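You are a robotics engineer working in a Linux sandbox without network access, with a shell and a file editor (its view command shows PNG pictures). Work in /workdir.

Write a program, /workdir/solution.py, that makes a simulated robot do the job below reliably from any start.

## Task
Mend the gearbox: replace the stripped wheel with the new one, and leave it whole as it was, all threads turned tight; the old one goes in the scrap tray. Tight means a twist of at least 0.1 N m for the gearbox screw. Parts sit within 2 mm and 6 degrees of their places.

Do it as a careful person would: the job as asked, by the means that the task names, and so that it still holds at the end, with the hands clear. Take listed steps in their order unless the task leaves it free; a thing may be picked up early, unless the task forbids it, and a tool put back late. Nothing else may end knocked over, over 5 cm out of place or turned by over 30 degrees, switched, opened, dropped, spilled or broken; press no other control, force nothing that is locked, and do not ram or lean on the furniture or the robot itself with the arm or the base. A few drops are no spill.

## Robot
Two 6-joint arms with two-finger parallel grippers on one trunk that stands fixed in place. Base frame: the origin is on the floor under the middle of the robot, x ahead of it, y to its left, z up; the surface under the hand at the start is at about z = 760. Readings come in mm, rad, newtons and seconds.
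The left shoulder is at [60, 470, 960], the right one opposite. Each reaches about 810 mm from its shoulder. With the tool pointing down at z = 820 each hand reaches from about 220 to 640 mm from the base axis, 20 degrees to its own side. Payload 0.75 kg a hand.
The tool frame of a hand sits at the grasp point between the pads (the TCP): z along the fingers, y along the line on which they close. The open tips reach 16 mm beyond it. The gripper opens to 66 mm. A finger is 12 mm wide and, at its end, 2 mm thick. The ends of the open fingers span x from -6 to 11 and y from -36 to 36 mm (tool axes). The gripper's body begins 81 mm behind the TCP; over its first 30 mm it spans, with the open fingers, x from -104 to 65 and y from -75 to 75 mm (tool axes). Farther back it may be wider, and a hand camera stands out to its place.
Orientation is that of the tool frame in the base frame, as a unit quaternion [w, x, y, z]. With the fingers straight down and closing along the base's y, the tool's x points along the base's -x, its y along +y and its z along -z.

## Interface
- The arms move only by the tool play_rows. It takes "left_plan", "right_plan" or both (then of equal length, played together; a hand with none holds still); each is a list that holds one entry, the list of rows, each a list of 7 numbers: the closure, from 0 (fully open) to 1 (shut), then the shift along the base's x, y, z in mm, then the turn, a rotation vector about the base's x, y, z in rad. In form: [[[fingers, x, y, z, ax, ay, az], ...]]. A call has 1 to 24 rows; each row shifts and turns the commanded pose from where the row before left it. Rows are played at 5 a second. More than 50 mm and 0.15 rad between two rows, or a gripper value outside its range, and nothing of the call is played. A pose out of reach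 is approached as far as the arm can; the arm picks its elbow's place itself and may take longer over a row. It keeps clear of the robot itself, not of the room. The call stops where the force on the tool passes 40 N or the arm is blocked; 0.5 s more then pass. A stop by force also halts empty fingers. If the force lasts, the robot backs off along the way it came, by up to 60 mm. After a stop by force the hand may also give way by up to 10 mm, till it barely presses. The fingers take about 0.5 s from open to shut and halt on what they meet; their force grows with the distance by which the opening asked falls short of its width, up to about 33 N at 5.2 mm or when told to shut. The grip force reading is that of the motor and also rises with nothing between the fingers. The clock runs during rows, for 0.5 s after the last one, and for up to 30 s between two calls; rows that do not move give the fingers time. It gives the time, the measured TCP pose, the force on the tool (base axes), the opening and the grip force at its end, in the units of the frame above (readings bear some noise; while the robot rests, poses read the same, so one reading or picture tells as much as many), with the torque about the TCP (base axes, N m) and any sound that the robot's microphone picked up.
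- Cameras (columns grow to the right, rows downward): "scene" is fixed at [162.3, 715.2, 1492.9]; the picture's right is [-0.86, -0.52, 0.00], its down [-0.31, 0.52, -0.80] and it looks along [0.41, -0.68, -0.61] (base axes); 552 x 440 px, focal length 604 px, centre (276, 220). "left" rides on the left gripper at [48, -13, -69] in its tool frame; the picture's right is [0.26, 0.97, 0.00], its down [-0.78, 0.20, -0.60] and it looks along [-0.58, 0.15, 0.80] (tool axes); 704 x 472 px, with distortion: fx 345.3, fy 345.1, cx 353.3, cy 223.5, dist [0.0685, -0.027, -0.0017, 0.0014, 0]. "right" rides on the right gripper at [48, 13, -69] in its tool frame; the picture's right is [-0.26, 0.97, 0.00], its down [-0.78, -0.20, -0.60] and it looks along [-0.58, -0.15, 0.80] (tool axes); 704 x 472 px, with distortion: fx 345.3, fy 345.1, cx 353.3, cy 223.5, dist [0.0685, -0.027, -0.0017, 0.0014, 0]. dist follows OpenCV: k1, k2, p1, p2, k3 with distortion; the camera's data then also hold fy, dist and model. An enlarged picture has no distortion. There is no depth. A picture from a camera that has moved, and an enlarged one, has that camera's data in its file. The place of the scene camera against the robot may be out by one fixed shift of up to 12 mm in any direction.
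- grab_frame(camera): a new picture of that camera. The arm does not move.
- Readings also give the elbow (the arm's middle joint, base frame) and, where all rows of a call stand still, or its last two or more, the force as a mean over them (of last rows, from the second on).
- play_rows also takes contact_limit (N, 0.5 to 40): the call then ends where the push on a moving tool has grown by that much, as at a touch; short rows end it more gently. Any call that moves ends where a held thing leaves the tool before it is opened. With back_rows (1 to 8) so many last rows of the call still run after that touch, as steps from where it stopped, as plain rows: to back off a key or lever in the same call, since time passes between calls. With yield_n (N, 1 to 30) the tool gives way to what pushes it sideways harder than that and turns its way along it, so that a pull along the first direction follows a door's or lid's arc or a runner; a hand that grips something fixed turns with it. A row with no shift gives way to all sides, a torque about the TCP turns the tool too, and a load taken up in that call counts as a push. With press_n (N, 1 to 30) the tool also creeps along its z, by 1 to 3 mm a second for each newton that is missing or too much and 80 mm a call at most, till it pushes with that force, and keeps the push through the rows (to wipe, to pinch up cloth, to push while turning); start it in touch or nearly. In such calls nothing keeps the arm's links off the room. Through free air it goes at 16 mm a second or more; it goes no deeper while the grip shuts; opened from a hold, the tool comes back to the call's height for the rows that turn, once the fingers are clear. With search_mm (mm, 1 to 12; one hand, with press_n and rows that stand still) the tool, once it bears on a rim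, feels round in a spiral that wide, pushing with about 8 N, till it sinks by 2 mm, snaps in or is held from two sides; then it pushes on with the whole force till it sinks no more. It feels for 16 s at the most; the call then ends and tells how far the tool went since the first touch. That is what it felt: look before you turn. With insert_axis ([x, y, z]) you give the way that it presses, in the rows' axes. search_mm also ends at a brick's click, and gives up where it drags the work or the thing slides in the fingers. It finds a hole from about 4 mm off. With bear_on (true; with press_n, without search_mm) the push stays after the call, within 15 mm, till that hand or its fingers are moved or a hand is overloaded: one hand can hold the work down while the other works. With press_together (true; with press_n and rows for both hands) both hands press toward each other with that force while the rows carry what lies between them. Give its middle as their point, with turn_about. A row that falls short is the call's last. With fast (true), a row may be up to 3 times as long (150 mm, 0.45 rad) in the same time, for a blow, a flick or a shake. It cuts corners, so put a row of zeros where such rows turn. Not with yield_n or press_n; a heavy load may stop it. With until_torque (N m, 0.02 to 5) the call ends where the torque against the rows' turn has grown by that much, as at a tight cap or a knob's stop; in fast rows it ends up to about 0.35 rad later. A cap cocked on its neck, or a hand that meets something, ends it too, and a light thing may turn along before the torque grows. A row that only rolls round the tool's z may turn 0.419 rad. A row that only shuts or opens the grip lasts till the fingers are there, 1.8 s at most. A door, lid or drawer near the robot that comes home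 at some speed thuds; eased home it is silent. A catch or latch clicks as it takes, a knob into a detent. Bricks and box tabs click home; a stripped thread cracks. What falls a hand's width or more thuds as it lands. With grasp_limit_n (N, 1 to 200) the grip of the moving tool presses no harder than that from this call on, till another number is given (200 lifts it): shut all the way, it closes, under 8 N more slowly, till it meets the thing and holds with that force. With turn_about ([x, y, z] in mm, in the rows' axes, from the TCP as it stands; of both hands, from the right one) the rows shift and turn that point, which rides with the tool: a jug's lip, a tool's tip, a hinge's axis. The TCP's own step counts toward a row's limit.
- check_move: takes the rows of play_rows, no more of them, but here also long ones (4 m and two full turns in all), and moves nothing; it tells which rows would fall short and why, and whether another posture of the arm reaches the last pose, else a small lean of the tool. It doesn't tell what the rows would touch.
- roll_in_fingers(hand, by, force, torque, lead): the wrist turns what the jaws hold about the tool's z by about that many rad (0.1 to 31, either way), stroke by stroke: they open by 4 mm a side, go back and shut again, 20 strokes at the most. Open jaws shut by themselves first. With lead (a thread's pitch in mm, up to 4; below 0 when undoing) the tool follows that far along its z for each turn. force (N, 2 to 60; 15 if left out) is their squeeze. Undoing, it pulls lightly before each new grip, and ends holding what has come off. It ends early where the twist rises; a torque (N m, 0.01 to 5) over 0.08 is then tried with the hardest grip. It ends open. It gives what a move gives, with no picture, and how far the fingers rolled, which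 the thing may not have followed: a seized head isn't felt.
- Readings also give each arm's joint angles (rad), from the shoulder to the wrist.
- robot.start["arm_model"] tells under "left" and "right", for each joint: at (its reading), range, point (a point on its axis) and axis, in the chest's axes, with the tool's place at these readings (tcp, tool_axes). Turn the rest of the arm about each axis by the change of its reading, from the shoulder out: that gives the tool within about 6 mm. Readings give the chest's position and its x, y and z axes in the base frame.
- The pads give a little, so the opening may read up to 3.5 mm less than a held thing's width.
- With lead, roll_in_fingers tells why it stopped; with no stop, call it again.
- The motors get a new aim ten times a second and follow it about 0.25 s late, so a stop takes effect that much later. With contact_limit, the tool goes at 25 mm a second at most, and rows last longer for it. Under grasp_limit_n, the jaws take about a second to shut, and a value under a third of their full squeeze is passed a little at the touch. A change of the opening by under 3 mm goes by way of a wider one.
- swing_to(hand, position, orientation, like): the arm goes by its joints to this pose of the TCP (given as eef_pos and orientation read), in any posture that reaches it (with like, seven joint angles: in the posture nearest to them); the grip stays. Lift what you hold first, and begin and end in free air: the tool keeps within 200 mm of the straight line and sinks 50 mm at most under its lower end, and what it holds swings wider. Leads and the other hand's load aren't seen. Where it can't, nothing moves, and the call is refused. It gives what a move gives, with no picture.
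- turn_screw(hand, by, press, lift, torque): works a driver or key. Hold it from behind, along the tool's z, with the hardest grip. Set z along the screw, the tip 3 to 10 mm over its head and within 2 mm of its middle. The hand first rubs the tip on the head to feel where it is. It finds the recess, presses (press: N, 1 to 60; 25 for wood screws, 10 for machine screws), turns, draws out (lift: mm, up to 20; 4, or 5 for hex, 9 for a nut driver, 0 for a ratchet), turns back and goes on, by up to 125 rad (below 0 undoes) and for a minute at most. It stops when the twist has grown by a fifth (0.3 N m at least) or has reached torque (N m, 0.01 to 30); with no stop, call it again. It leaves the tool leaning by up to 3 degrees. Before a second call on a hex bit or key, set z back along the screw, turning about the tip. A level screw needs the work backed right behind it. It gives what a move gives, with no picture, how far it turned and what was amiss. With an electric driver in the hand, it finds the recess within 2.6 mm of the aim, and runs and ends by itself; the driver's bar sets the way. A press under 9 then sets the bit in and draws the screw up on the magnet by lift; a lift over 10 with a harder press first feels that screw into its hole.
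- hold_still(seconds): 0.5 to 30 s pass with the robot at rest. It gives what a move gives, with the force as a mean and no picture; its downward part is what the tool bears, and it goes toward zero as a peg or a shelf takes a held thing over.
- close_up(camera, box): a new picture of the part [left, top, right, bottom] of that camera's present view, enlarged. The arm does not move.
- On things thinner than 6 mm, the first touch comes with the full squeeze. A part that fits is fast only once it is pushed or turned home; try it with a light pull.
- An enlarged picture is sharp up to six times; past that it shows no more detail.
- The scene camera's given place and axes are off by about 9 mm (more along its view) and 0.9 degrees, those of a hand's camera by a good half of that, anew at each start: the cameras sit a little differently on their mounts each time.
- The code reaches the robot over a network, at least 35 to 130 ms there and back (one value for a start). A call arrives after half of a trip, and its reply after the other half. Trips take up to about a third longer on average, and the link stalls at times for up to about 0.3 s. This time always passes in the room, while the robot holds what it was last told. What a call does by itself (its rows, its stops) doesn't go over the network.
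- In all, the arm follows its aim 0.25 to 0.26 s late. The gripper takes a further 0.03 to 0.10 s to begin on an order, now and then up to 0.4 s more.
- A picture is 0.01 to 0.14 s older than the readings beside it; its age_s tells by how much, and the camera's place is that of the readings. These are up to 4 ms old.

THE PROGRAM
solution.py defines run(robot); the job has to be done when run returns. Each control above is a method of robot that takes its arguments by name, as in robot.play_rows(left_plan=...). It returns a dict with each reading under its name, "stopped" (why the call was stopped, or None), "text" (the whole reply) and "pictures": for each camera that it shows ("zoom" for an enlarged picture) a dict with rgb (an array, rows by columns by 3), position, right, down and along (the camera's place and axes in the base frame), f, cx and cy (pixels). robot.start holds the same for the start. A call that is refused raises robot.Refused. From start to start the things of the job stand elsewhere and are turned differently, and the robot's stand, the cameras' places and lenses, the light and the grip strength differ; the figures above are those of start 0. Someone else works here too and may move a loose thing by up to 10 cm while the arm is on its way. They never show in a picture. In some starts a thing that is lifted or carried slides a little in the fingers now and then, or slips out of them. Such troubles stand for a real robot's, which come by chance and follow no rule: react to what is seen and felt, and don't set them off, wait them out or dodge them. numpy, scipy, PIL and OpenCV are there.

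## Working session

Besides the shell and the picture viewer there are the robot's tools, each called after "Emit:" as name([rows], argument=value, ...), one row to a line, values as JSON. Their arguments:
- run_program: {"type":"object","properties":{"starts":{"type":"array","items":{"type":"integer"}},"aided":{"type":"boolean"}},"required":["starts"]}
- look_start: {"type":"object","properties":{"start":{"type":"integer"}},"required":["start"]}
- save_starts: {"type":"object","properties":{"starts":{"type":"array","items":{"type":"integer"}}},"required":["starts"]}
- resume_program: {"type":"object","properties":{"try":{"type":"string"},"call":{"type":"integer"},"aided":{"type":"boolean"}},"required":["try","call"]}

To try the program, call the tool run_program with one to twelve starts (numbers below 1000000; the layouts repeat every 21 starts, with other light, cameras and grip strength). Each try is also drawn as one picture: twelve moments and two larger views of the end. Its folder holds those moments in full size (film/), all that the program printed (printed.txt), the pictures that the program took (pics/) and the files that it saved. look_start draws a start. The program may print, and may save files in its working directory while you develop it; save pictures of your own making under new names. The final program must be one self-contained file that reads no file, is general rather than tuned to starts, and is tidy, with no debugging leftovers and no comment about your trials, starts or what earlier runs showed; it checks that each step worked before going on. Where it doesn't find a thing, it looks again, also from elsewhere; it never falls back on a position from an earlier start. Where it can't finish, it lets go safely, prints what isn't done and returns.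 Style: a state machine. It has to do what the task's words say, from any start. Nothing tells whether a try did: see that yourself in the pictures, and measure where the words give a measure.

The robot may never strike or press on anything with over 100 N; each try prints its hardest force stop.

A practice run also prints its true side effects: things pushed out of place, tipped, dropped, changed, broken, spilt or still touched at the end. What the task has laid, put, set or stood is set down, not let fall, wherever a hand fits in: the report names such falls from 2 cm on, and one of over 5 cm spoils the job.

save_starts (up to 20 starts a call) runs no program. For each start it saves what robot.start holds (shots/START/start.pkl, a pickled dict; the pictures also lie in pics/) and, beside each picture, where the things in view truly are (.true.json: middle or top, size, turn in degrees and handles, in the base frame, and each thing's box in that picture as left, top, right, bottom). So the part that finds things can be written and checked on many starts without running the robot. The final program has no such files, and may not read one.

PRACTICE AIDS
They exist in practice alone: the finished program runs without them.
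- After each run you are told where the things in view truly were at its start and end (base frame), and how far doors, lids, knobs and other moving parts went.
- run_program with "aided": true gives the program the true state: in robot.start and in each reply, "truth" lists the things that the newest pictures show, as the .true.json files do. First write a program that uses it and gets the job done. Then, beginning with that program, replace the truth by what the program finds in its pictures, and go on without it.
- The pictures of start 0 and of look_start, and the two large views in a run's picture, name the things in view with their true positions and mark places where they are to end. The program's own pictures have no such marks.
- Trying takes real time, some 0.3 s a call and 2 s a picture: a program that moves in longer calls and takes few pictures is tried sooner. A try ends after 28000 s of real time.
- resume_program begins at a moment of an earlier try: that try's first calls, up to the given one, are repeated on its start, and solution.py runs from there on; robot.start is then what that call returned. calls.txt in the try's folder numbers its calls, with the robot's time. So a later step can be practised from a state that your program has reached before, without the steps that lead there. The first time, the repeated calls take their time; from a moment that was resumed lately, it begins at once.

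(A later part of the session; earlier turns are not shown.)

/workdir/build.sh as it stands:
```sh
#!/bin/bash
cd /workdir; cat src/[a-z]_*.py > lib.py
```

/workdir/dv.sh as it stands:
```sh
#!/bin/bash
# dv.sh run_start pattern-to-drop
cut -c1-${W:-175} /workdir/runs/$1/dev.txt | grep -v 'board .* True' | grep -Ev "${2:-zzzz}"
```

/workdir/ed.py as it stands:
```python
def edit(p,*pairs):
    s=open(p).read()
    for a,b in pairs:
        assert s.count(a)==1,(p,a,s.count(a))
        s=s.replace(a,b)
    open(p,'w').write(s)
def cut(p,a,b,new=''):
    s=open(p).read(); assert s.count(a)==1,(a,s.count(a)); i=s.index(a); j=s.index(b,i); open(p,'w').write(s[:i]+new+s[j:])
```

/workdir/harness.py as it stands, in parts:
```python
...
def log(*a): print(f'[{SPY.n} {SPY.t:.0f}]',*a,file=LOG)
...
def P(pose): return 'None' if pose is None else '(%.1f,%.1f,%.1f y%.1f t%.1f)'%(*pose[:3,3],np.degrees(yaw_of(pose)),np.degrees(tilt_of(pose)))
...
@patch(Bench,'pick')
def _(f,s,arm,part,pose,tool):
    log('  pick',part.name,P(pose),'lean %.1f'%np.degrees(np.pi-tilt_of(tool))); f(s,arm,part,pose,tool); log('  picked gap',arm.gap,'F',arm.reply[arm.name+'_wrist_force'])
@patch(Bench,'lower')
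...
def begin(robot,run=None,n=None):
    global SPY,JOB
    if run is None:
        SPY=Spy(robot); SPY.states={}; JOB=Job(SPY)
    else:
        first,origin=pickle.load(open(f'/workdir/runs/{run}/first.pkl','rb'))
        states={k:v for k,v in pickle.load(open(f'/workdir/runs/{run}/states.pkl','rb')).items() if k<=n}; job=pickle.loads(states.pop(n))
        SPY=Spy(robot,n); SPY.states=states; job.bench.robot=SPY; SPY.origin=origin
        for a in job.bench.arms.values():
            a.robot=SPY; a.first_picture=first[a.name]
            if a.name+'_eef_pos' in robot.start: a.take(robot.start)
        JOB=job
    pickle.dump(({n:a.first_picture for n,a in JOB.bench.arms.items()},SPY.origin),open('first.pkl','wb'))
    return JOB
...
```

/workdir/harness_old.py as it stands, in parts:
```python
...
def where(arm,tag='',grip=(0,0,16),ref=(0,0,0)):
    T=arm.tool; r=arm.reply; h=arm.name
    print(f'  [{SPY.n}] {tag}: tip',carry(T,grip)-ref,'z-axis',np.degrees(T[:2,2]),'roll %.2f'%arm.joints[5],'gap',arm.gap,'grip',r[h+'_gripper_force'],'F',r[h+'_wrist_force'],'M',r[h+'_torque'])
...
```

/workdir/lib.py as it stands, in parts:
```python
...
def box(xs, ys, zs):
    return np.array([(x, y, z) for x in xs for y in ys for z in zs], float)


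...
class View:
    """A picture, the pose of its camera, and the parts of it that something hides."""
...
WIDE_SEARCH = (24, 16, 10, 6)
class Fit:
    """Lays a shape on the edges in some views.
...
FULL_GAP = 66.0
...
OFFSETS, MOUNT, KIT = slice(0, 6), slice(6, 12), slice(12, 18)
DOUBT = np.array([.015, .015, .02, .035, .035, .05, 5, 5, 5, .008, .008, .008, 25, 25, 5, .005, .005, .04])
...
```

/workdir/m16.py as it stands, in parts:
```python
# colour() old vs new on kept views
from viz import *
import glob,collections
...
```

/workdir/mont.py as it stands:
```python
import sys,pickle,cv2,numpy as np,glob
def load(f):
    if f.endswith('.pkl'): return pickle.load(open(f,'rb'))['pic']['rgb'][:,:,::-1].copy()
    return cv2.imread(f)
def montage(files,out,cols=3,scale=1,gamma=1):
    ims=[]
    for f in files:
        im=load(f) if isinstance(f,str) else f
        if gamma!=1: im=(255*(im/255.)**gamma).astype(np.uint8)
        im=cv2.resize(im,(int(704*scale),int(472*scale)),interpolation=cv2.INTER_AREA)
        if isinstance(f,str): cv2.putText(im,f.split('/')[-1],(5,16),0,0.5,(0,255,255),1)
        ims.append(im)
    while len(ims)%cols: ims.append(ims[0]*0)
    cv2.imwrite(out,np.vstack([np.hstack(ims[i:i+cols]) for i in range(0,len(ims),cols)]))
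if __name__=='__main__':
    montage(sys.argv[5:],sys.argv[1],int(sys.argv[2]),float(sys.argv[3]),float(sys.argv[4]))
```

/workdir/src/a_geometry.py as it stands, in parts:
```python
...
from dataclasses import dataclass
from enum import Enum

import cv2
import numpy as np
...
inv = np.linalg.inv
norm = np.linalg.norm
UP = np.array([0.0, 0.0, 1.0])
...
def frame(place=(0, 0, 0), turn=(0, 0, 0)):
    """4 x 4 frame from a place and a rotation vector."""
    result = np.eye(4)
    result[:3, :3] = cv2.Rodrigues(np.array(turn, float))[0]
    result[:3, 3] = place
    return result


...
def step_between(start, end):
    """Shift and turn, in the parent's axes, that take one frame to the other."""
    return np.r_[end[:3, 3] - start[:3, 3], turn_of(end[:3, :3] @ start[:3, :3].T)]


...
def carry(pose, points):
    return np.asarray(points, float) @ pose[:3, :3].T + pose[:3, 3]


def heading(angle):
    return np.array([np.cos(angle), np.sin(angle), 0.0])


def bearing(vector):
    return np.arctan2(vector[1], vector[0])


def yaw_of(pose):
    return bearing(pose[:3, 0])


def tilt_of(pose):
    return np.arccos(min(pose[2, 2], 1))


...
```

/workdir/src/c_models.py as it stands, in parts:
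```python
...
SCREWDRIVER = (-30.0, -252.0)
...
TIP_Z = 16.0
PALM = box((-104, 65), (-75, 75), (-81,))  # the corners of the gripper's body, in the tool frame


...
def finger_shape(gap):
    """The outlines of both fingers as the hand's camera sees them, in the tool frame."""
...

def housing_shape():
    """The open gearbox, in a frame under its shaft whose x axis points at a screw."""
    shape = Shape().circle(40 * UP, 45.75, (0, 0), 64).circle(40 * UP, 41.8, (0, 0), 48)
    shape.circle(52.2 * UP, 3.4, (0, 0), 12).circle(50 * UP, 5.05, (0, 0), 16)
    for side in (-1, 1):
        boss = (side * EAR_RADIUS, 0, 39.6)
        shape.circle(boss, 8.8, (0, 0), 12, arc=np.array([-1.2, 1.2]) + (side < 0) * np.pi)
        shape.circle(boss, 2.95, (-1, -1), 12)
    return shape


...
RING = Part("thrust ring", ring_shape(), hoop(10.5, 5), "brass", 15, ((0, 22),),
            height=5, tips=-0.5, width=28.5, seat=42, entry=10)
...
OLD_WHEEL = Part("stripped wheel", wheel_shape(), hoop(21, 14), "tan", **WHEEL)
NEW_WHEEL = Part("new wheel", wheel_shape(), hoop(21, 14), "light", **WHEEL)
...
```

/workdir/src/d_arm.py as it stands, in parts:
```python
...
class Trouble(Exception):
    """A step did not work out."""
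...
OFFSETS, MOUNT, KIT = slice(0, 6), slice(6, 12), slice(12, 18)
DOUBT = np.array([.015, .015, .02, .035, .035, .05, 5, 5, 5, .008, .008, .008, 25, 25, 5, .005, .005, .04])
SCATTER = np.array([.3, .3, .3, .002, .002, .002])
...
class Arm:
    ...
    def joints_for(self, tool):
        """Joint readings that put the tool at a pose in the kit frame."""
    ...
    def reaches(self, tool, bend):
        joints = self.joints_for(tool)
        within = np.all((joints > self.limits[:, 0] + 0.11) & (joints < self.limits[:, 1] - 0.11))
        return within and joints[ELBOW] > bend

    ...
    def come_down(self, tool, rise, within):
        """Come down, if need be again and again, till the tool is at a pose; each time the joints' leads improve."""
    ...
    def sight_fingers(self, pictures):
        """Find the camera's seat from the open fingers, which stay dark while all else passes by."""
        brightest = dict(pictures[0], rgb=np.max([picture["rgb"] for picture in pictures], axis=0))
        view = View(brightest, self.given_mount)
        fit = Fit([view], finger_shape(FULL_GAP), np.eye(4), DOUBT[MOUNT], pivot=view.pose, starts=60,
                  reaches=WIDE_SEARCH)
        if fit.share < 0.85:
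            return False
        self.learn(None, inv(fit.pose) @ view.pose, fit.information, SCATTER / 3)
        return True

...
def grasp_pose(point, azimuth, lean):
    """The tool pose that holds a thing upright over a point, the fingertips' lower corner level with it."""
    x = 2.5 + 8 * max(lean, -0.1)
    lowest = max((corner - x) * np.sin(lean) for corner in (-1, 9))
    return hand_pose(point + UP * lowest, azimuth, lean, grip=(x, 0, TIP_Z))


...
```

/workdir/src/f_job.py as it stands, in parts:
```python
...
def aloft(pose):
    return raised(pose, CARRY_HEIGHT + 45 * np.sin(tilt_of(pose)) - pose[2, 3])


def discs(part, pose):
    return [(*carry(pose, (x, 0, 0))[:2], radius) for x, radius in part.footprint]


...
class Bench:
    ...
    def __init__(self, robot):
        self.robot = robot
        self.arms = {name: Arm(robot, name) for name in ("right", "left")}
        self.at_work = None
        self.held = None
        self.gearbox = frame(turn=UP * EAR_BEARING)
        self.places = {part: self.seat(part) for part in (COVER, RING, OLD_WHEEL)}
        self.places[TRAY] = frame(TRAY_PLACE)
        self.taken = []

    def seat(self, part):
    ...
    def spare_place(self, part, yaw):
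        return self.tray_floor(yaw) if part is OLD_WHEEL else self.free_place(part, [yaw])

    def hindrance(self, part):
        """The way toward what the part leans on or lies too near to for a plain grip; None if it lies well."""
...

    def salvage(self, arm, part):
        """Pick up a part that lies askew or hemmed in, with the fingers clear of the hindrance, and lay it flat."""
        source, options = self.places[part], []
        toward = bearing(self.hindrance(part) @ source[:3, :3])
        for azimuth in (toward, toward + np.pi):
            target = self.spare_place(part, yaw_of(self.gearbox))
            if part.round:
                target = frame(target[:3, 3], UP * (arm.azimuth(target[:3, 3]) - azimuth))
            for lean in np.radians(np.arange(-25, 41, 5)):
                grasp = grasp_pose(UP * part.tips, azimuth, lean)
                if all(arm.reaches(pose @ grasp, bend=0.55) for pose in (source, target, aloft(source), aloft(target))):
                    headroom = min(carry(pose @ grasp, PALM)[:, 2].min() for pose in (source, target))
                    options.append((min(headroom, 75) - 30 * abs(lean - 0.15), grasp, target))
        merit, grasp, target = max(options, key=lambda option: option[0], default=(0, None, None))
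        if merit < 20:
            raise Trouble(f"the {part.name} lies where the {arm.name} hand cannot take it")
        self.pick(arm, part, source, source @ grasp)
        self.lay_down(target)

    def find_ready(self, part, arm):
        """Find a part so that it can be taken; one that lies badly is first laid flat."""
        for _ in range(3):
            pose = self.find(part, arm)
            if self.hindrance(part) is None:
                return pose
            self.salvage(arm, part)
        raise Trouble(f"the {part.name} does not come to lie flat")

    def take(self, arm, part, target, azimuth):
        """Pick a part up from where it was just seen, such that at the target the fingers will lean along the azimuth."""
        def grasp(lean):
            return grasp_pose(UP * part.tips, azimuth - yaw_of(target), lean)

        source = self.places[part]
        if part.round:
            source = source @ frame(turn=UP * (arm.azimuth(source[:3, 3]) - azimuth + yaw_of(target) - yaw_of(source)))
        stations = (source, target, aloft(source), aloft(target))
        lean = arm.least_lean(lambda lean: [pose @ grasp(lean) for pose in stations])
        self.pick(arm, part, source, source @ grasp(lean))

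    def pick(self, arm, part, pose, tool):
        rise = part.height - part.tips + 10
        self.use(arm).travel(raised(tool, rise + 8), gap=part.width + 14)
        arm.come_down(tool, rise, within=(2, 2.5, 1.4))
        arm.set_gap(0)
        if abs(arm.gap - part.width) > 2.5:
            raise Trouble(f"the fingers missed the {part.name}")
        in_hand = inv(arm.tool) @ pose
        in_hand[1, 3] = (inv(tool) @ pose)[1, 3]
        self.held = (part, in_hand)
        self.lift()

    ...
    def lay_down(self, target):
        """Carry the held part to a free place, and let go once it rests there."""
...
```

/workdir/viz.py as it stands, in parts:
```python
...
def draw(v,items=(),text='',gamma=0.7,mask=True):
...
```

```bash
cd /workdir; cat > m17.py <<'E'
import sys,glob,json,pickle
from viz import *
run=sys.argv[1]; hand=sys.argv[2]
first,_=pickle.load(open(f'runs/{run}/first.pkl','rb'))
fs=sorted(glob.glob(f'runs/{run}/pics/*_{hand}.png'))[:5]
pics=[cv2.imread(f)[:,:,::-1] for f in fs]
job=pickle.loads(pickle.load(open(f'runs/{run}/states.pkl','rb'))[0]) 
arm=job.bench.arms[hand]
br=dict(first[hand],rgb=np.max(pics,axis=0))
v=View(br,arm.given_mount)
fit=Fit([v],finger_shape(FULL_GAP),np.eye(4),DOUBT[MOUNT],pivot=v.pose,starts=60,reaches=WIDE_SEARCH)
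print(fit.share,fit.count,fit.step)
a=draw(v,[(finger_shape(FULL_GAP),fit.pose)],'fit'); b=draw(v,[(finger_shape(FULL_GAP),np.eye(4))],'given')
fit2=Fit([v],finger_shape(FULL_GAP),np.eye(4),DOUBT[MOUNT]*1.5,pivot=v.pose,starts=400,reaches=WIDE_SEARCH)
print(fit2.share,fit2.count,fit2.step)
c=draw(v,[(finger_shape(FULL_GAP),fit2.pose)],'fit2')
cv2.imwrite('v/m.png',np.vstack([np.hstack([a,b]),np.hstack([c,pics[1][:,:,::-1]])]))
E
sed -i 's/^from viz import \*/from viz import *\nimport harness/' m17.py; python3 m17.py 047_start65 right
```

```text
0.4921875 63 [ 0.18 -8.23 -1.12 -0.    0.    0.  ]
0.9609375 123 [  2.55  -4.36 -13.21   0.01   0.01   0.  ]
```

View /workdir/v/m.png

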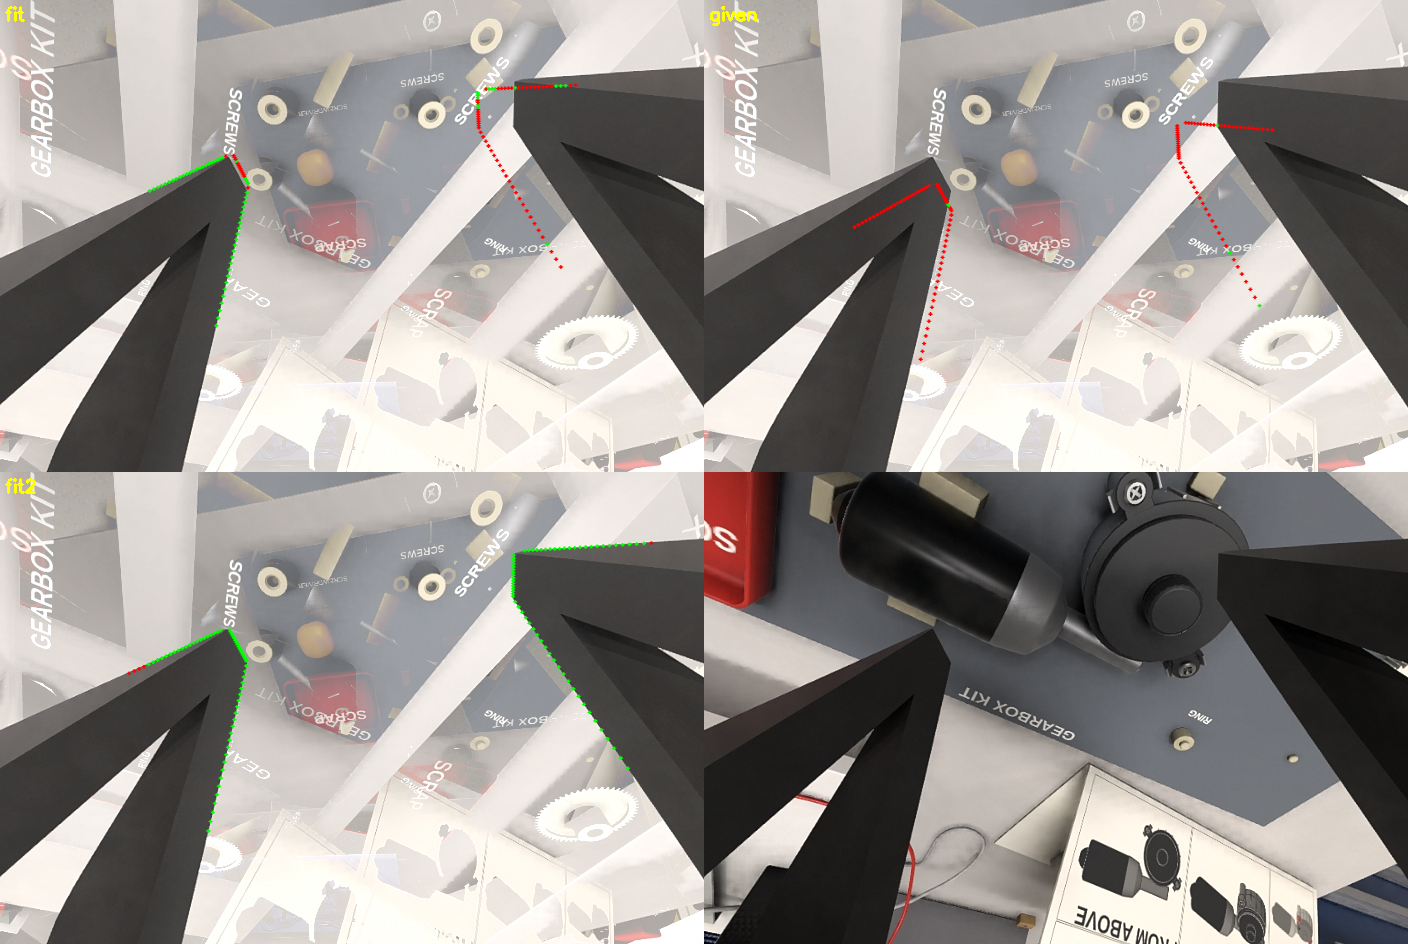

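```bash
cd /workdir; cat > m18.py <<'E'
import sys,glob,json,pickle,time,os
from viz import *
import harness
seen=set(); R=[]
for d in sorted(glob.glob('runs/04[0-7]_start*'))+sorted(glob.glob('runs/03[0-9]_start*')):
    n=int(d.split('start')[1])
    if n in seen or not os.path.exists(d+'/states.pkl'): continue
    try:
        S=pickle.load(open(d+'/states.pkl','rb')); job=pickle.loads(S[max(S)])
    except Exception as e: continue
    seen.add(n)
    for h,a in job.bench.arms.items():
        if len(a.sightings)>4: R.append(a.errors*np.r_[[1e3]*6,[1]*3,[1e3]*3,[1]*3,[1e3]*3])
R=np.array(R); print(len(R)); print('std',np.sqrt((R**2).mean(0))); print('max',np.abs(R).max(0)); print('doubt',DOUBT*np.r_[[1e3]*6,[1]*3,[1e3]*3,[1]*3,[1e3]*3])
E
python3 m18.py
```

```text
Traceback (most recent call last):
  File "/workdir/m18.py", line 12, in <module>
    for h,a in job.bench.arms.items():
               ^^^^^^^^^
AttributeError: 'Job' object has no attribute 'bench'
```

```bash
cd /workdir; sed -i "s/    seen.add(n)/    if not hasattr(job,'bench'): continue\n    seen.add(n)/" m18.py; python3 m18.py
```

```text
69
std [ 4.86  3.46  5.25 40.23 26.03 40.68  3.02  3.17  6.32  4.91  4.88  5.19 14.64 22.81  1.41  2.4   2.96 46.98]
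max [ 13.08   9.72  19.02  91.83  59.34 116.87   8.34   7.22  17.76  11.61  14.68  16.11  33.9   56.95   4.09   4.98   6.59 111.49]
doubt [15. 15. 20. 35. 35. 50.  5.  5.  5.  8.  8.  8. 25. 25.  5.  5.  5. 40.]
```

```bash
cd /workdir; for s in 63 67 56; do echo "#### $s"; W=170 ./dv.sh 047_start$s 'head|stroke|land x|ncc|rise|screw \(|fingers (left|right)' | sed -n '/COVER_OFF/,$p' | tail -45; done
```

```text
#### 63
[325 616]   slant stripped wheel 160 False (30.1,126.6,1.0 y-54.6 t7.7) dir -168 n33 s0.29 dev0.2 light T(90,-171,-10 y-110 t64) 3.5s
[328 626]   spot stripped wheel 160 None   T(90,-171,-10 y-110 t64) 0.9s
[328 626]   spot stripped wheel 160 None   T(90,-171,-10 y-110 t64) 1.0s
[328 626]   slant stripped wheel 160 False (28.5,153.6,30.3 y-131.9 t8.0) dir 45 n30 s0.36 dev0.1 light T(90,-171,-10 y-110 t64) 3.6s
[333 640]   spot stripped wheel 160 None   T(90,-171,-10 y-110 t64) 0.8s
[333 640]   spot stripped wheel 160 None   T(90,-171,-10 y-110 t64) 0.6s
[333 640]   slant stripped wheel 160 True (79.6,-164.2,31.6 y28.3 t64.5) dir -30 n92 s0.84 dev0.2 tan T(90,-171,-10 y-110 t64) 3.4s
[336 648]   slant stripped wheel 20 True (79.1,-163.7,32.1 y-101.8 t64.7) dir -30 n92 s0.84 dev0.0 tan T(90,-171,-10 y-110 t64) 3.1s
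[336 648]   pick stripped wheel (79.1,-163.7,32.1 y-101.8 t64.7) lean 29.7
[339 659]    down x1 miss (-8.2,0.0,-22.3) lead (0.5,2.6,-4.5,0.6,4.1,-1.6) F [-16.8, -6.9, 21.8] bend 0.75
[339 659] put the stripped wheel in the scrap tray: the right hand does not get down to its place
[340 660] play_rows: heard: click
[340 660] ===== SCRAP_WHEEL
[344 666]   spot scrap tray 25 (93.9,-271.7,5.7 y0.6 t0.7) n95 s0.67 dev0.3 red T(95,-272,0 y-89 t0) 0.7s
[347 670]   slant stripped wheel 20 True (79.2,-163.9,31.7 y-148.9 t64.7) dir -30 n97 s0.88 dev0.0 tan T(90,-171,-10 y-110 t64) 3.2s
[347 670]   pick stripped wheel (79.2,-163.9,31.7 y-148.9 t64.7) lean 29.7
[350 681] play_rows: heard: click
[350 681]    down x1 miss (-7.0,-2.6,-20.8) lead (1.3,-6.2,2.1,1.5,-3.7,-5.1) F [2.3, 0.6, 20.0] bend 0.76
[350 681] put the stripped wheel in the scrap tray: the right hand does not get down to its place
[351 682] ===== SCRAP_WHEEL
[355 688]   spot scrap tray 25 (94.1,-271.9,5.7 y0.6 t0.5) n95 s0.71 dev0.3 red T(95,-272,0 y-89 t0) 1.1s
[358 693]   slant stripped wheel 20 True (79.0,-164.0,31.7 y-141.3 t64.8) dir -30 n96 s0.87 dev0.0 tan T(90,-171,-10 y-110 t64) 3.6s
[358 693]   pick stripped wheel (79.0,-164.0,31.7 y-141.3 t64.8) lean 29.8
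[361 705]    down x1 miss (-8.1,0.1,-22.5) lead (0.3,-2.8,-3.6,0.6,-0.4,-0.2) F [-17.6, -8.2, 19.5] bend 0.75
[361 705] put the stripped wheel in the scrap tray: the right hand does not get down to its place
[362 706] ===== SCRAP_WHEEL
[366 712]   spot scrap tray 25 (93.8,-271.6,5.9 y0.5 t0.2) n94 s0.68 dev0.3 red T(95,-272,0 y-89 t0) 1.1s
[369 717]   slant stripped wheel 20 True (79.3,-163.8,32.4 y-42.1 t64.8) dir -30 n95 s0.87 dev0.1 tan T(90,-171,-10 y-110 t64) 3.4s
[369 717]   pick stripped wheel (79.3,-163.8,32.4 y-42.1 t64.8) lean 29.8
[372 729]    down x1 miss (-7.6,0.8,-20.5) lead (1.1,0.6,-4.2,0.3,1.4,2.3) F [-8.9, -4.4, 18.9] bend 0.76
[372 729] put the stripped wheel in the scrap tray: the right hand does not get down to its place
[373 730] ===== SCRAP_WHEEL
[377 735]   spot scrap tray 25 (93.7,-271.5,6.0 y0.5 t0.2) n94 s0.69 dev0.3 red T(95,-272,0 y-89 t0) 0.9s
[380 741]   slant stripped wheel 20 True (78.7,-164.1,31.8 y-96.9 t64.9) dir -30 n91 s0.83 dev0.0 tan T(90,-171,-10 y-110 t64) 3.1s
[380 741]   pick stripped wheel (78.7,-164.1,31.8 y-96.9 t64.9) lean 29.9
[383 751]    down x1 miss (-7.9,-2.2,-20.1) lead (0.3,-2.8,-0.9,3.1,-3.0,-0.5) F [-10.6, -5.0, 18.5] bend 0.75
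[383 751] put the stripped wheel in the scrap tray: the right hand does not get down to its place
[384 753] ===== SCRAP_WHEEL
[388 758]   spot scrap tray 25 (93.8,-271.8,5.4 y0.5 t0.6) n95 s0.70 dev0.3 red T(95,-272,0 y-89 t0) 0.9s
[391 764]   slant stripped wheel 20 True (78.5,-163.6,31.5 y32.3 t64.8) dir -30 n95 s0.86 dev0.0 tan T(90,-171,-10 y-110 t64) 2.7s
[391 764]   pick stripped wheel (78.5,-163.6,31.5 y32.3 t64.8) lean 29.8
[394 774]    down x1 miss (-6.2,-3.1,-16.6) lead (1.2,-2.5,-2.4,2.1,-0.6,-0.4) F [-11.5, -4.9, 15.5] bend 0.76
[394 774] put the stripped wheel in the scrap tray: the right hand does not get down to its place
[395 775] Not done: put the stripped wheel in the scrap tray; fit the new wheel; fit the thrust ring; fit the cover; turn the screws tight; take the hands away
[398 782] END t 782 cpu 177
#### 67
[404 672]   spot thrust ring 130 None   T(13,24,28 y-109 t22) 0.8s
[404 672]   spot thrust ring 130 None   T(13,24,28 y-109 t22) 0.7s
[404 672]   slant thrust ring 130 True (13.6,23.9,31.9 y122.0 t21.4) dir -111 n62 s0.78 dev0.2 brass T(13,24,28 y-109 t22) 3.6s
[408 682]   slant thrust ring 20 True (14.1,24.9,30.7 y-153.3 t19.4) dir -105 n65 s0.74 dev0.3 brass T(13,24,28 y-109 t22) 3.7s
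[408 682]   pick thrust ring (14.1,24.9,30.7 y-153.3 t19.4) lean 29.4
[422 716]    down x12 miss (4.3,0.4,0.4) lead (0.8,-0.1,-4.7,0.1,1.8,0.8) F [-1.1, -7.3, 17.4] bend 0.74
[422 716] fit the thrust ring: the left hand does not get down to its place
[423 718] ===== RING_ON
[427 723]   housing (0.7,0.9,-0.0 y54.9 t0.0) n150 s0.84 dev0.8
[427 723]   seated thrust ring False (0.8,0.9,43.3 y54.9 t0.2) n33 s0.38 dev0.5 light T(12,24,28 y-112 t17)
[430 728]   slant thrust ring 20 True (12.0,25.3,30.0 y-110.5 t18.6) dir -95 n62 s0.70 dev0.1 brass T(12,24,28 y-112 t17) 3.8s
[430 728]   pick thrust ring (12.0,25.3,30.0 y-110.5 t18.6) lean 8.6
[433 739]    down x1 miss (-1.3,0.7,-9.8) lead (0.3,-0.5,-7.5,2.0,3.2,0.8) F [-2.3, 3.1, 12.7] bend 1.11
[433 739] fit the thrust ring: the left hand does not get down to its place
[434 740] ===== RING_ON
[438 744]   housing (0.7,1.0,-0.0 y54.8 t0.0) n136 s0.76 dev0.6
[438 744]   seated thrust ring False (0.8,0.8,43.6 y54.8 t0.5) n40 s0.47 dev0.7 light T(12,24,28 y-112 t17)
[441 749]   slant thrust ring 20 True (11.8,25.4,30.4 y-2.4 t17.9) dir -87 n65 s0.74 dev0.2 brass T(12,24,28 y-112 t17) 3.1s
[441 749]   pick thrust ring (11.8,25.4,30.4 y-2.4 t17.9) lean 7.9
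[444 759]    down x1 miss (-1.3,1.7,-10.1) lead (0.2,-1.1,-5.4,-0.2,-0.9,0.8) F [-5.3, 6.7, 14.6] bend 1.10
[444 759] fit the thrust ring: the left hand does not get down to its place
[445 761] ===== RING_ON
[449 765]   housing (0.5,0.6,-0.0 y54.8 t0.0) n143 s0.80 dev0.7
[449 765]   seated thrust ring False (0.6,0.5,43.7 y54.8 t0.1) n37 s0.43 dev0.6 light T(12,24,28 y-112 t17)
[452 770]   slant thrust ring 20 True (11.5,25.4,30.2 y117.3 t17.9) dir -80 n67 s0.75 dev0.2 brass T(12,24,28 y-112 t17) 3.3s
[452 770]   pick thrust ring (11.5,25.4,30.2 y117.3 t17.9) lean 7.9
[455 780]    down x1 miss (-0.8,-0.1,-10.8) lead (-0.2,-0.6,-6.0,0.6,1.7,0.8) F [-8.6, 13.2, 16.7] bend 1.09
[455 780] fit the thrust ring: the left hand does not get down to its place
[456 782] ===== RING_ON
[460 785]   housing (0.4,0.9,-0.0 y54.8 t0.0) n144 s0.81 dev0.8
[460 785]   seated thrust ring False (0.5,0.8,44.2 y54.8 t0.3) n39 s0.45 dev0.8 light T(12,24,28 y-112 t17)
[463 790]   slant thrust ring 20 True (11.6,25.3,30.2 y23.6 t18.9) dir -89 n68 s0.75 dev0.1 brass T(12,24,28 y-112 t17) 2.6s
[463 790]   pick thrust ring (11.6,25.3,30.2 y23.6 t18.9) lean 8.9
[466 800]    down x1 miss (-2.7,0.1,-10.5) lead (0.4,0.2,-5.1,-0.7,1.9,1.1) F [-2.6, 3.6, 15.9] bend 1.09
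[466 800] fit the thrust ring: the left hand does not get down to its place
[467 801] ===== RING_ON
[471 805]   housing (0.6,1.1,-0.0 y54.8 t0.0) n150 s0.85 dev1.3
[471 805]   seated thrust ring False (0.6,1.0,43.5 y54.8 t0.6) n38 s0.44 dev0.7 light T(12,24,28 y-112 t17)
[474 809]   slant thrust ring 20 True (12.1,25.5,29.9 y117.2 t20.0) dir -113 n67 s0.74 dev0.2 brass T(12,24,28 y-112 t17) 2.7s
[474 809]   pick thrust ring (12.1,25.5,29.9 y117.2 t20.0) lean 30.0
[479 823]    down x3 miss (1.3,0.3,-1.0) lead (-2.9,1.8,-4.2,-1.9,1.3,-2.5) F [-2.4, 5.3, 6.7] bend 0.86
[481 826] STOP play_rows: stopped in row 6 (left hand): the held thing left the tool; the commanded pose is now the measured one
[481 826] fit the thrust ring: the left arm was stopped: stopped in row 6 (left hand): the held thing left the tool; the commanded pose is now the measured one
[482 828] Not done: fit the thrust ring; fit the cover; turn the screws tight; take the hands away
[484 833] END t 833 cpu 147
#### 56
[425 747]   slant new wheel 160 False (-18.2,49.4,43.0 y143.0 t22.6) dir 140 n40 s0.43 dev0.1 dark T(74,18,-10 y53 t40) 2.8s
[428 755]   spot new wheel 160 None   T(74,18,-10 y53 t40) 0.8s
[428 755]   spot new wheel 160 None   T(74,18,-10 y53 t40) 0.5s
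[428 755]   slant new wheel 160 False (-60.9,275.4,-10.8 y-125.3 t52.5) dir 93 n23 s0.21 dev0.1 light T(74,18,-10 y53 t40) 2.6s
[431 763]   spot new wheel 160 None   T(74,18,-10 y53 t40) 0.6s
[431 763]   spot new wheel 160 None   T(74,18,-10 y53 t40) 0.6s
[431 763]   slant new wheel 160 False (232.7,343.5,64.7 y159.4 t30.6) dir -145 n53 s0.44 dev0.1 dark T(74,18,-10 y53 t40) 2.4s
[436 775]   spot new wheel 160 None   T(74,18,-10 y53 t40) 0.7s
[436 775]   spot new wheel 160 None   T(74,18,-10 y53 t40) 0.7s
[436 775]   slant new wheel 160 False (1.1,-116.4,18.7 y85.6 t49.2) dir -37 n25 s0.22 dev0.1 light T(74,18,-10 y53 t40) 2.2s
[441 786]   spot new wheel 160 None   T(74,18,-10 y53 t40) 0.5s
[441 786]   spot new wheel 160 None   T(74,18,-10 y53 t40) 0.5s
[441 786]   slant new wheel 160 False (-13.4,-9.4,85.5 y113.9 t41.2) dir -147 n85 s0.71 dev0.0 dark T(74,18,-10 y53 t40) 2.4s
[444 793]   spot new wheel 160 None   T(74,18,-10 y53 t40) 0.6s
[444 793]   spot new wheel 160 None   T(74,18,-10 y53 t40) 0.5s
[444 793]   slant new wheel 160 True (65.7,17.7,22.0 y9.0 t39.6) dir 1 n105 s0.95 dev0.1 light T(74,18,-10 y53 t40) 2.2s
[447 802]   slant new wheel 20 True (65.6,17.6,21.2 y-85.6 t39.6) dir 2 n113 s0.94 dev0.1 light T(74,18,-10 y53 t40) 2.2s
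[447 802] fit the new wheel: the new wheel lies where the left hand cannot take it
[448 807] ===== WHEEL_ON
[451 810]   housing (-0.8,0.2,-0.0 y56.1 t0.0) n154 s0.82 dev1.8
[451 810]   seated new wheel False (-0.8,-0.0,14.6 y56.1 t0.7) n27 s0.23 dev0.6 dark T(74,18,-10 y53 t40)
[455 816]   slant new wheel 20 True (65.9,17.7,21.3 y-102.1 t39.7) dir 2 n111 s0.93 dev0.1 light T(74,18,-10 y53 t40) 3.0s
[455 816] fit the new wheel: the new wheel lies where the left hand cannot take it
[456 822] ===== WHEEL_ON
[459 825]   housing (-0.8,0.1,-0.0 y56.1 t0.0) n155 s0.85 dev1.7
[459 825]   seated new wheel False (-0.9,-0.0,15.2 y56.1 t0.9) n28 s0.23 dev0.7 dark T(74,18,-10 y53 t40)
[463 831]   slant new wheel 20 True (66.1,17.6,22.1 y-132.1 t39.4) dir 2 n112 s0.93 dev0.1 light T(74,18,-10 y53 t40) 2.5s
[463 831] fit the new wheel: the new wheel lies where the left hand cannot take it
[464 836] ===== WHEEL_ON
[467 840]   housing (-0.9,0.4,-0.0 y56.1 t0.0) n147 s0.79 dev1.8
[467 840]   seated new wheel False (-0.9,0.2,14.8 y56.1 t0.5) n25 s0.21 dev0.5 dark T(74,18,-10 y53 t40)
[471 845]   slant new wheel 20 True (65.7,17.6,21.5 y-125.0 t39.6) dir 1 n114 s0.95 dev0.1 light T(74,18,-10 y53 t40) 2.4s
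[471 845] fit the new wheel: the new wheel lies where the left hand cannot take it
[472 850] ===== WHEEL_ON
[475 854]   housing (-1.0,0.3,-0.0 y56.1 t0.0) n156 s0.83 dev1.9
[475 854]   seated new wheel False (-1.2,0.2,14.0 y56.1 t1.6) n32 s0.27 dev1.1 dark T(74,18,-10 y53 t40)
[479 859]   slant new wheel 20 True (65.6,17.9,21.6 y-47.9 t39.5) dir 2 n110 s0.92 dev0.1 light T(74,18,-10 y53 t40) 2.3s
[479 859] fit the new wheel: the new wheel lies where the left hand cannot take it
[480 864] ===== WHEEL_ON
[483 868]   housing (-1.0,0.3,-0.0 y56.3 t0.0) n125 s0.67 dev0.9
[483 868]   seated new wheel False (-1.1,0.3,13.3 y56.3 t1.0) n28 s0.23 dev0.7 dark T(74,18,-10 y53 t40)
[487 874]   slant new wheel 20 True (65.8,17.7,21.7 y-123.2 t39.6) dir 1 n111 s0.93 dev0.2 light T(74,18,-10 y53 t40) 2.2s
[487 874] fit the new wheel: the new wheel lies where the left hand cannot take it
[488 878] Not done: fit the new wheel; fit the thrust ring; fit the cover; turn the screws tight; take the hands away
[490 883] END t 883 cpu 197
```

View /workdir/start0/pics/000_scene.png

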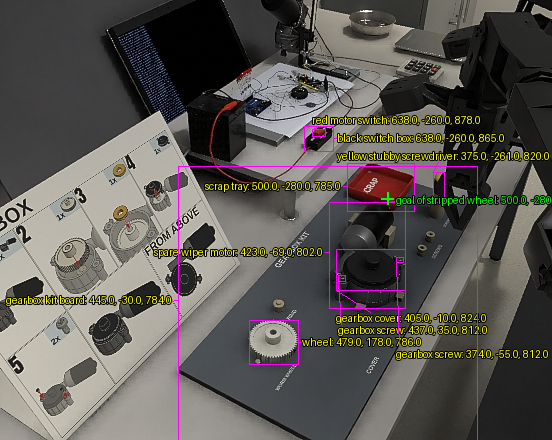

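```bash
cd /workdir; python3 - <<'E'
import json,glob
for s in (0,1,3,5,7):
    T={}
    for f in glob.glob(f'shots/{s}/pics/*.true.json')+glob.glob(f'shots/{s}/*.true.json'):
        d=json.load(open(f)); d=d if isinstance(d,list) else d.get('things',d)
        for t in d: T[(t['name'],str(t.get('centre')))]=t
    b=[t for t in T.values() if t['name']=='gearbox kit board']
    if not b: continue
    ox,oy=b[0]['centre'][0]-40,b[0]['centre'][1]+20
    print('##',s,ox,oy)
    for t in T.values():
        if 'centre' in t:
            x,y=t['centre'][0]-ox,t['centre'][1]-oy
            if not(-90<x<170 and -340<y<300): print('  ',t['name'],round(x),round(y),t.get('size'),[round(z-772) for z in t.get('foot_top_z',[])],t.get('yaw'))
E
```

```text
## 0 405.0 -10.0
   red motor switch 233 -250 None [] None
   black switch box 233 -250 [70.0, 32.0, 20.0] [83, 103] -90.0
## 1 405.0 -60.0
   red motor switch 233 -250 None [] None
   black switch box 233 -250 [70.0, 32.0, 20.0] [83, 103] -90.0
## 3 355.0 90.0
   red motor switch 233 -250 None [] None
   black switch box 233 -250 [70.0, 32.0, 20.0] [83, 103] -90.0
   red battery lead 288 -90 None [] None
   red crocodile clip 354 -118 [44.0, 12.0, 10.0] [186, 196] -85.0
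   red supply lead 245 -390 None [] None
   black battery lead 346 -267 None [] None
   loose-ended white wire 349 -314 None [] None
## 5 455.0 40.0
   wheel 113 314 [73.0, 73.0, 28.0] [-14, 36] -16.0
   red motor switch 233 -250 None [] None
   black switch box 233 -250 [70.0, 32.0, 20.0] [83, 103] -90.0
   red battery lead 288 -90 None [] None
## 7 405.0 40.0
   red motor switch 233 -251 None [] None
   black switch box 233 -250 [70.0, 32.0, 20.0] [83, 103] -90.0
```

```bash
cd /workdir; cp -r src src_old5; cat > /tmp/e1.py <<'E'
from ed import *
edit('src/c_models.py',
("""PALM = box((-104, 65), (-75, 75), (-81,))  # the corners of the gripper's body, in the tool frame
""","""# What rises from the board and behind it, as upright tubes: x, y, inner radius, outer radius, height.
SKYLINE = np.array([(0, 0, 41.8, 46, 40), (0, 0, 0, 12, 42), (0, 0, 0, 5, 52), (*SCREWDRIVER, 0, 24, 98),
                    *[(side * 31.5, side * 45, 0, 9, 40) for side in (-1, 1)],
                    *[(52, y, 0, 26, 58) for y in (-70, -105, -140)], (2195, 0, 0, 2000, 120)])
# Points on the gripper's body and on its camera, in the tool frame.
PALM = np.vstack([box(np.linspace(-104, 65, 9), np.linspace(-75, 75, 9), (-81,)), box((35, 65), (-30, 30), (-55,))])
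"""),
("""def housing_shape():""","""def finger_points(gap):
    return np.vstack([box((-1 - 0.36 * back, 9 + 0.19 * back), np.array([-1, 1]) * y, (TIP_Z - back,))
                      for back in range(0, 66, 5) for y in (gap / 2, gap / 2 + 1.6 + 0.47 * back)])


def clearance(points):
    \"\"\"How far these points stay off the skyline.\"\"\"
    distance = norm(points[:, None, :2] - SKYLINE[:, :2], axis=2)
    aside = np.maximum(np.where(SKYLINE[:, 2] > 0, SKYLINE[:, 2] - distance, -np.inf), distance - SKYLINE[:, 3])
    return np.maximum(aside, points[:, 2:] - SKYLINE[:, 4]).min()


def housing_shape():"""))
edit('src/d_arm.py',
("DOUBT = np.array([.015, .015, .02, .035, .035, .05, 5, 5, 5, .008, .008, .008, 25, 25, 5, .005, .005, .04])",
 "DOUBT = np.array([.015, .015, .02, .04, .035, .05, 5, 5, 8, .008, .008, .008, 25, 25, 5, .005, .005, .05])"),
("pivot=view.pose, starts=60,\n","pivot=view.pose, starts=400,\n"),
("x = 2.5 + 8 * max(lean, -0.1)","x = 2.5 + 8 * np.clip(lean, -0.1, 0.8)"))
cut('src/f_job.py','    def salvage(self','    def find_ready','''    def rescues(self, arm, part, gap):
        """Ways to lay flat a part that lies askew or hemmed in: their merit, the grasp, and the pose to let go in."""
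        source, fingers = self.places[part], finger_points(gap)
        toward = bearing(self.hindrance(part) @ source[:3, :3])
        for turn in (0, -0.5, 0.5, -1, 1):
            place = self.spare_place(part, yaw_of(self.gearbox) + turn)
            for azimuth, lean in product(toward + np.arange(12) * np.pi / 6, np.radians(np.arange(-60, 61, 7.5))):
                if part.round:
                    place = frame(place[:3, 3], UP * (arm.azimuth(place[:3, 3]) - azimuth + turn))
                grasp = grasp_pose(UP * part.tips, azimuth, lean)
                target = place @ propped(part, azimuth, lean - np.clip(lean, -0.3, 0.55))
                palms = np.vstack([carry(pose @ grasp, PALM) for pose in (source, target)])
                headroom = min(clearance(palms), palms[:, 2].min() - 36)
                room = clearance(carry(source @ grasp, fingers))
                if headroom > 3 and room > -1.5:
                    failed = sum(norm(step_between(source @ grasp, tool) * [1, 1, 1, 60, 60, 60]) < 30
                                 for tool in self.tried)
                    awkward = 2 * abs(lean - 0.15) + abs(np.sin(azimuth - toward)) + 0.3 * abs(turn) + 2 * failed
                    yield 0.5 * min(headroom, 25) + 5 * min(room, 3) - 15 * awkward, grasp, target

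    def salvage(self, arm, part):
        """Pick up a part that lies badly, in the best way that the arm reaches, and lay it flat."""
        source, gap = self.places[part], part.width + (8 if part is RING else 14)
        for _, grasp, target in sorted(self.rescues(arm, part, gap), key=lambda rescue: -rescue[0]):
            if all(arm.reaches(pose @ grasp, bend=0.55) for pose in (source, target, aloft(source), aloft(target))):
                self.tried.append(source @ grasp)
                self.pick(arm, part, source, source @ grasp, gap, within=(4, 3, 1.8))
                return self.lay_down(target)
        raise Trouble(f"the {part.name} lies where the {arm.name} hand cannot take it")

''')
edit('src/f_job.py',
("self.pick(arm, part, source, source @ grasp(lean))","self.pick(arm, part, source, source @ grasp(lean), part.width + 14, within=(2, 2.5, 1.4))"),
("def pick(self, arm, part, pose, tool):","def pick(self, arm, part, pose, tool, gap, within):"),
("gap=part.width + 14)\n        arm.come_down(tool, rise, within=(2, 2.5, 1.4))","gap=gap)\n        arm.come_down(tool, rise, within)"),
("        self.taken = []\n","        self.taken = []  # discs on the board where something was in the way\n        self.tried = []  # tool poses in which a part that lay badly was reached for\n"),
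("def discs(part, pose):",'''def propped(part, azimuth, angle):
    """The pose, from lying flat, of a part that is tipped on its rim along an azimuth."""
    rim = np.sign(angle) * part.radius * heading(azimuth)
    return frame(rim, angle * np.cross(UP, heading(azimuth))) @ frame(-rim)


def discs(part, pose):'''))
edit('src/a_geometry.py',("from enum import Enum\n","from enum import Enum\nfrom itertools import product\n"))
edit('harness.py',("def _(f,s,arm,part,pose,tool):\n    log('  pick',part.name,P(pose),'lean %.1f'%np.degrees(np.pi-tilt_of(tool))); f(s,arm,part,pose,tool);","def _(f,s,arm,part,pose,tool,gap,within):\n    log('  pick',part.name,P(pose),'lean %.1f'%np.degrees(np.pi-tilt_of(tool)),'rel %.0f'%np.degrees(np.pi-tilt_of(inv(pose)@tool)),'room %.1f %.1f'%(clearance(carry(tool,finger_points(gap))),clearance(carry(tool,PALM)))); f(s,arm,part,pose,tool,gap,within);"),
("job.bench.robot=SPY; SPY.origin=origin","job.bench.robot=SPY; SPY.origin=origin; job.bench.__dict__.setdefault('tried',[])"))
E
PYTHONPATH=. python3 /tmp/e1.py && ./build.sh && cat ed.py && cat > m19.py <<'E'
import sys,pickle,time
from viz import *
import harness
def load(run,n):
    S=pickle.load(open(f'runs/{run}/states.pkl','rb')); k=max(k for k in S if k<=n); j=pickle.loads(S[k]); j.bench.tried=[]; return j
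for run,n,part,h in (('047_start63',338,OLD_WHEEL,'right'),('047_start67',410,RING,'left'),('047_start67',432,RING,'left'),('047_start56',450,NEW_WHEEL,'left')):
    j=load(run,n); b=j.bench; arm=b.arms[h]; source=b.places[part]; gap=part.width+(8 if part is RING else 14)
    print(run,harness.P(source))
    for attempt in range(4):
        t=time.time(); opts=sorted(b.rescues(arm,part,gap),key=lambda r:-r[0])
        for i,(m,grasp,target) in enumerate(opts):
            if all(arm.reaches(p@grasp,bend=.55) for p in (source,target,aloft(source),aloft(target))):
                tool=source@grasp; b.tried.append(tool)
                print('  ',len(opts),i,'merit %.1f'%m,'lean %.0f'%np.degrees(np.pi-tilt_of(tool)),'toward %.0f'%np.degrees(bearing(tool[:3,2])),'rel %.0f'%np.degrees(np.pi-tilt_of(grasp)),'roll %.2f'%arm.joints_for(tool)[5],'room %.1f %.1f'%(clearance(carry(tool,finger_points(gap))),clearance(carry(tool,PALM))),harness.P(target),'roll %.2f'%arm.joints_for(target@grasp)[5],'%.1fs'%(time.time()-t)); break
        else: print('  none',len(opts))
E
python3 m19.py
```

```text
def edit(p,*pairs):
    s=open(p).read()
    for a,b in pairs:
        assert s.count(a)==1,(p,a,s.count(a))
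        s=s.replace(a,b)
    open(p,'w').write(s)
def cut(p,a,b,new=''):
    s=open(p).read(); assert s.count(a)==1,(a,s.count(a)); i=s.index(a); j=s.index(b,i); open(p,'w').write(s[:i]+new+s[j:])
047_start63 (79.1,-163.7,32.1 y-101.8 t64.7)
   11 0 merit -11.1 lean 5 toward 150 rel 60 roll 1.07 room 21.1 6.1 (97.7,-272.0,20.9 y-60.9 t28.5) roll 1.30 1.0s
   11 0 merit -14.8 lean 27 toward 77 rel 60 roll 0.35 room 17.0 13.7 (97.7,-272.0,20.9 y-88.4 t28.5) roll 1.30 0.9s
   11 0 merit -16.4 lean 35 toward 118 rel 38 roll -2.84 room 19.3 9.5 (93.7,-273.6,16.9 y178.0 t20.3) roll -0.79 1.0s
   11 0 merit -19.8 lean 5 toward 150 rel 60 roll -2.06 room 16.1 11.2 (92.6,-279.8,27.2 y-159.7 t42.8) roll -0.80 1.0s
047_start67 (14.1,24.9,30.7 y-153.3 t19.4)
   128 0 merit 6.5 lean 26 toward 67 rel 8 roll 1.77 room 0.7 22.3 (48.0,100.0,0.0 y119.6 t0.0) roll -0.12 1.3s
   128 0 merit 2.5 lean 13 toward 92 rel 8 roll -1.46 room -0.4 37.3 (48.0,100.0,0.0 y-60.4 t0.0) roll -0.12 1.4s
   128 0 merit -0.8 lean 19 toward 75 rel 0 roll 2.25 room -1.1 18.4 (48.0,100.0,0.0 y89.6 t0.0) roll -0.12 1.4s
   128 0 merit -1.8 lean 13 toward 59 rel 8 roll -0.36 room -1.2 43.5 (48.0,100.0,0.0 y-120.4 t0.0) roll -0.12 1.7s
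047_start67 (12.0,25.3,30.0 y-110.5 t18.6)
   107 0 merit 11.7 lean 25 toward 76 rel 8 roll 1.90 room 1.7 22.3 (48.0,100.0,0.0 y151.9 t0.0) roll -0.12 1.4s
   107 0 merit 5.5 lean 13 toward 102 rel 8 roll -1.32 room 0.2 38.8 (48.0,100.0,0.0 y-28.1 t0.0) roll -0.12 1.5s
   107 0 merit 4.7 lean 11 toward 85 rel 8 roll -0.77 room -1.4 46.8 (48.0,100.0,0.0 y-58.1 t0.0) roll -0.12 1.6s
   107 0 merit -12.6 lean 19 toward 85 rel 0 roll -1.79 room -1.1 35.8 (48.0,100.0,0.0 y-26.7 t0.0) roll -0.61 1.4s
047_start56 (65.6,17.6,21.2 y-85.6 t39.6)
   140 30 merit 2.4 lean 13 toward 2 rel 52 roll 0.76 room 19.8 32.9 (-37.1,237.2,11.1 y-108.5 t21.0) roll 0.03 2.3s
   140 28 merit -0.6 lean 5 toward 2 rel 45 roll -2.44 room 18.4 52.4 (-42.3,239.3,14.5 y71.3 t27.8) roll -0.02 2.0s
   140 32 merit -9.3 lean 30 toward -58 rel 60 roll -0.04 room 13.6 20.3 (-35.5,236.6,14.8 y-81.6 t28.5) roll 0.01 2.1s
   140 90 merit -27.6 lean 13 toward 2 rel 52 roll 0.76 room 19.8 32.9 (-37.1,237.2,11.1 y-108.5 t21.0) roll 0.03 3.7s
```

```bash
cd /workdir; cat > /tmp/e2.py <<'E'
from ed import *
edit('src/d_arm.py',("x = 2.5 + 8 * np.clip(lean, -0.1, 0.8)","x = np.interp(lean, (-1.05, -0.5, 0, 0.6, 1.05), (-8, 1.5, 2.5, 7.3, 15))"))
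E
PYTHONPATH=. python3 /tmp/e2.py; ./build.sh; awk 'length>120{print FILENAME":"FNR": "$0}' src/*.py
```

```text
src/d_arm.py:66:         self.joints = coarse + np.linalg.solve(weighted @ jacobian + np.eye(6), weighted @ step_between(tool, self.read))
src/d_arm.py:123:         """These joints with the fingertips shifted a little by shoulder and wrist; near full stretch the elbow sticks."""
src/d_arm.py:156:         """Command read poses, and finger gaps given as plain numbers, one after the other. Tells why it stopped, if it did."""
src/e_screws.py:76:         """Bring the open fingers over the head at that angle and see where it is now. Gives the pattern of its recess."""
src/e_screws.py:144:         """Short strokes, till the head stands still while the fingers, at full squeeze, slip round it; then slow ones."""
src/f_job.py:11: SEARCH = [(20, 200), (110, 180), (-40, 110), (80, 300), (-60, 280), (90, 40), (0, 0), (-50, -120), (90, -140), (60, -270)]
src/f_job.py:68:     ranked = [(merit(fit) + 6, fit) for fit in level] + [(merit(fit), fit) for fit in tilted if recognised(view, part, fit)]
src/f_job.py:123:         """Find the board, and teach each arm from several views where it truly is. Each attempt looks from other places."""
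src/f_job.py:287:         """Pick a part up from where it was just seen, such that at the target the fingers will lean along the azimuth."""
```

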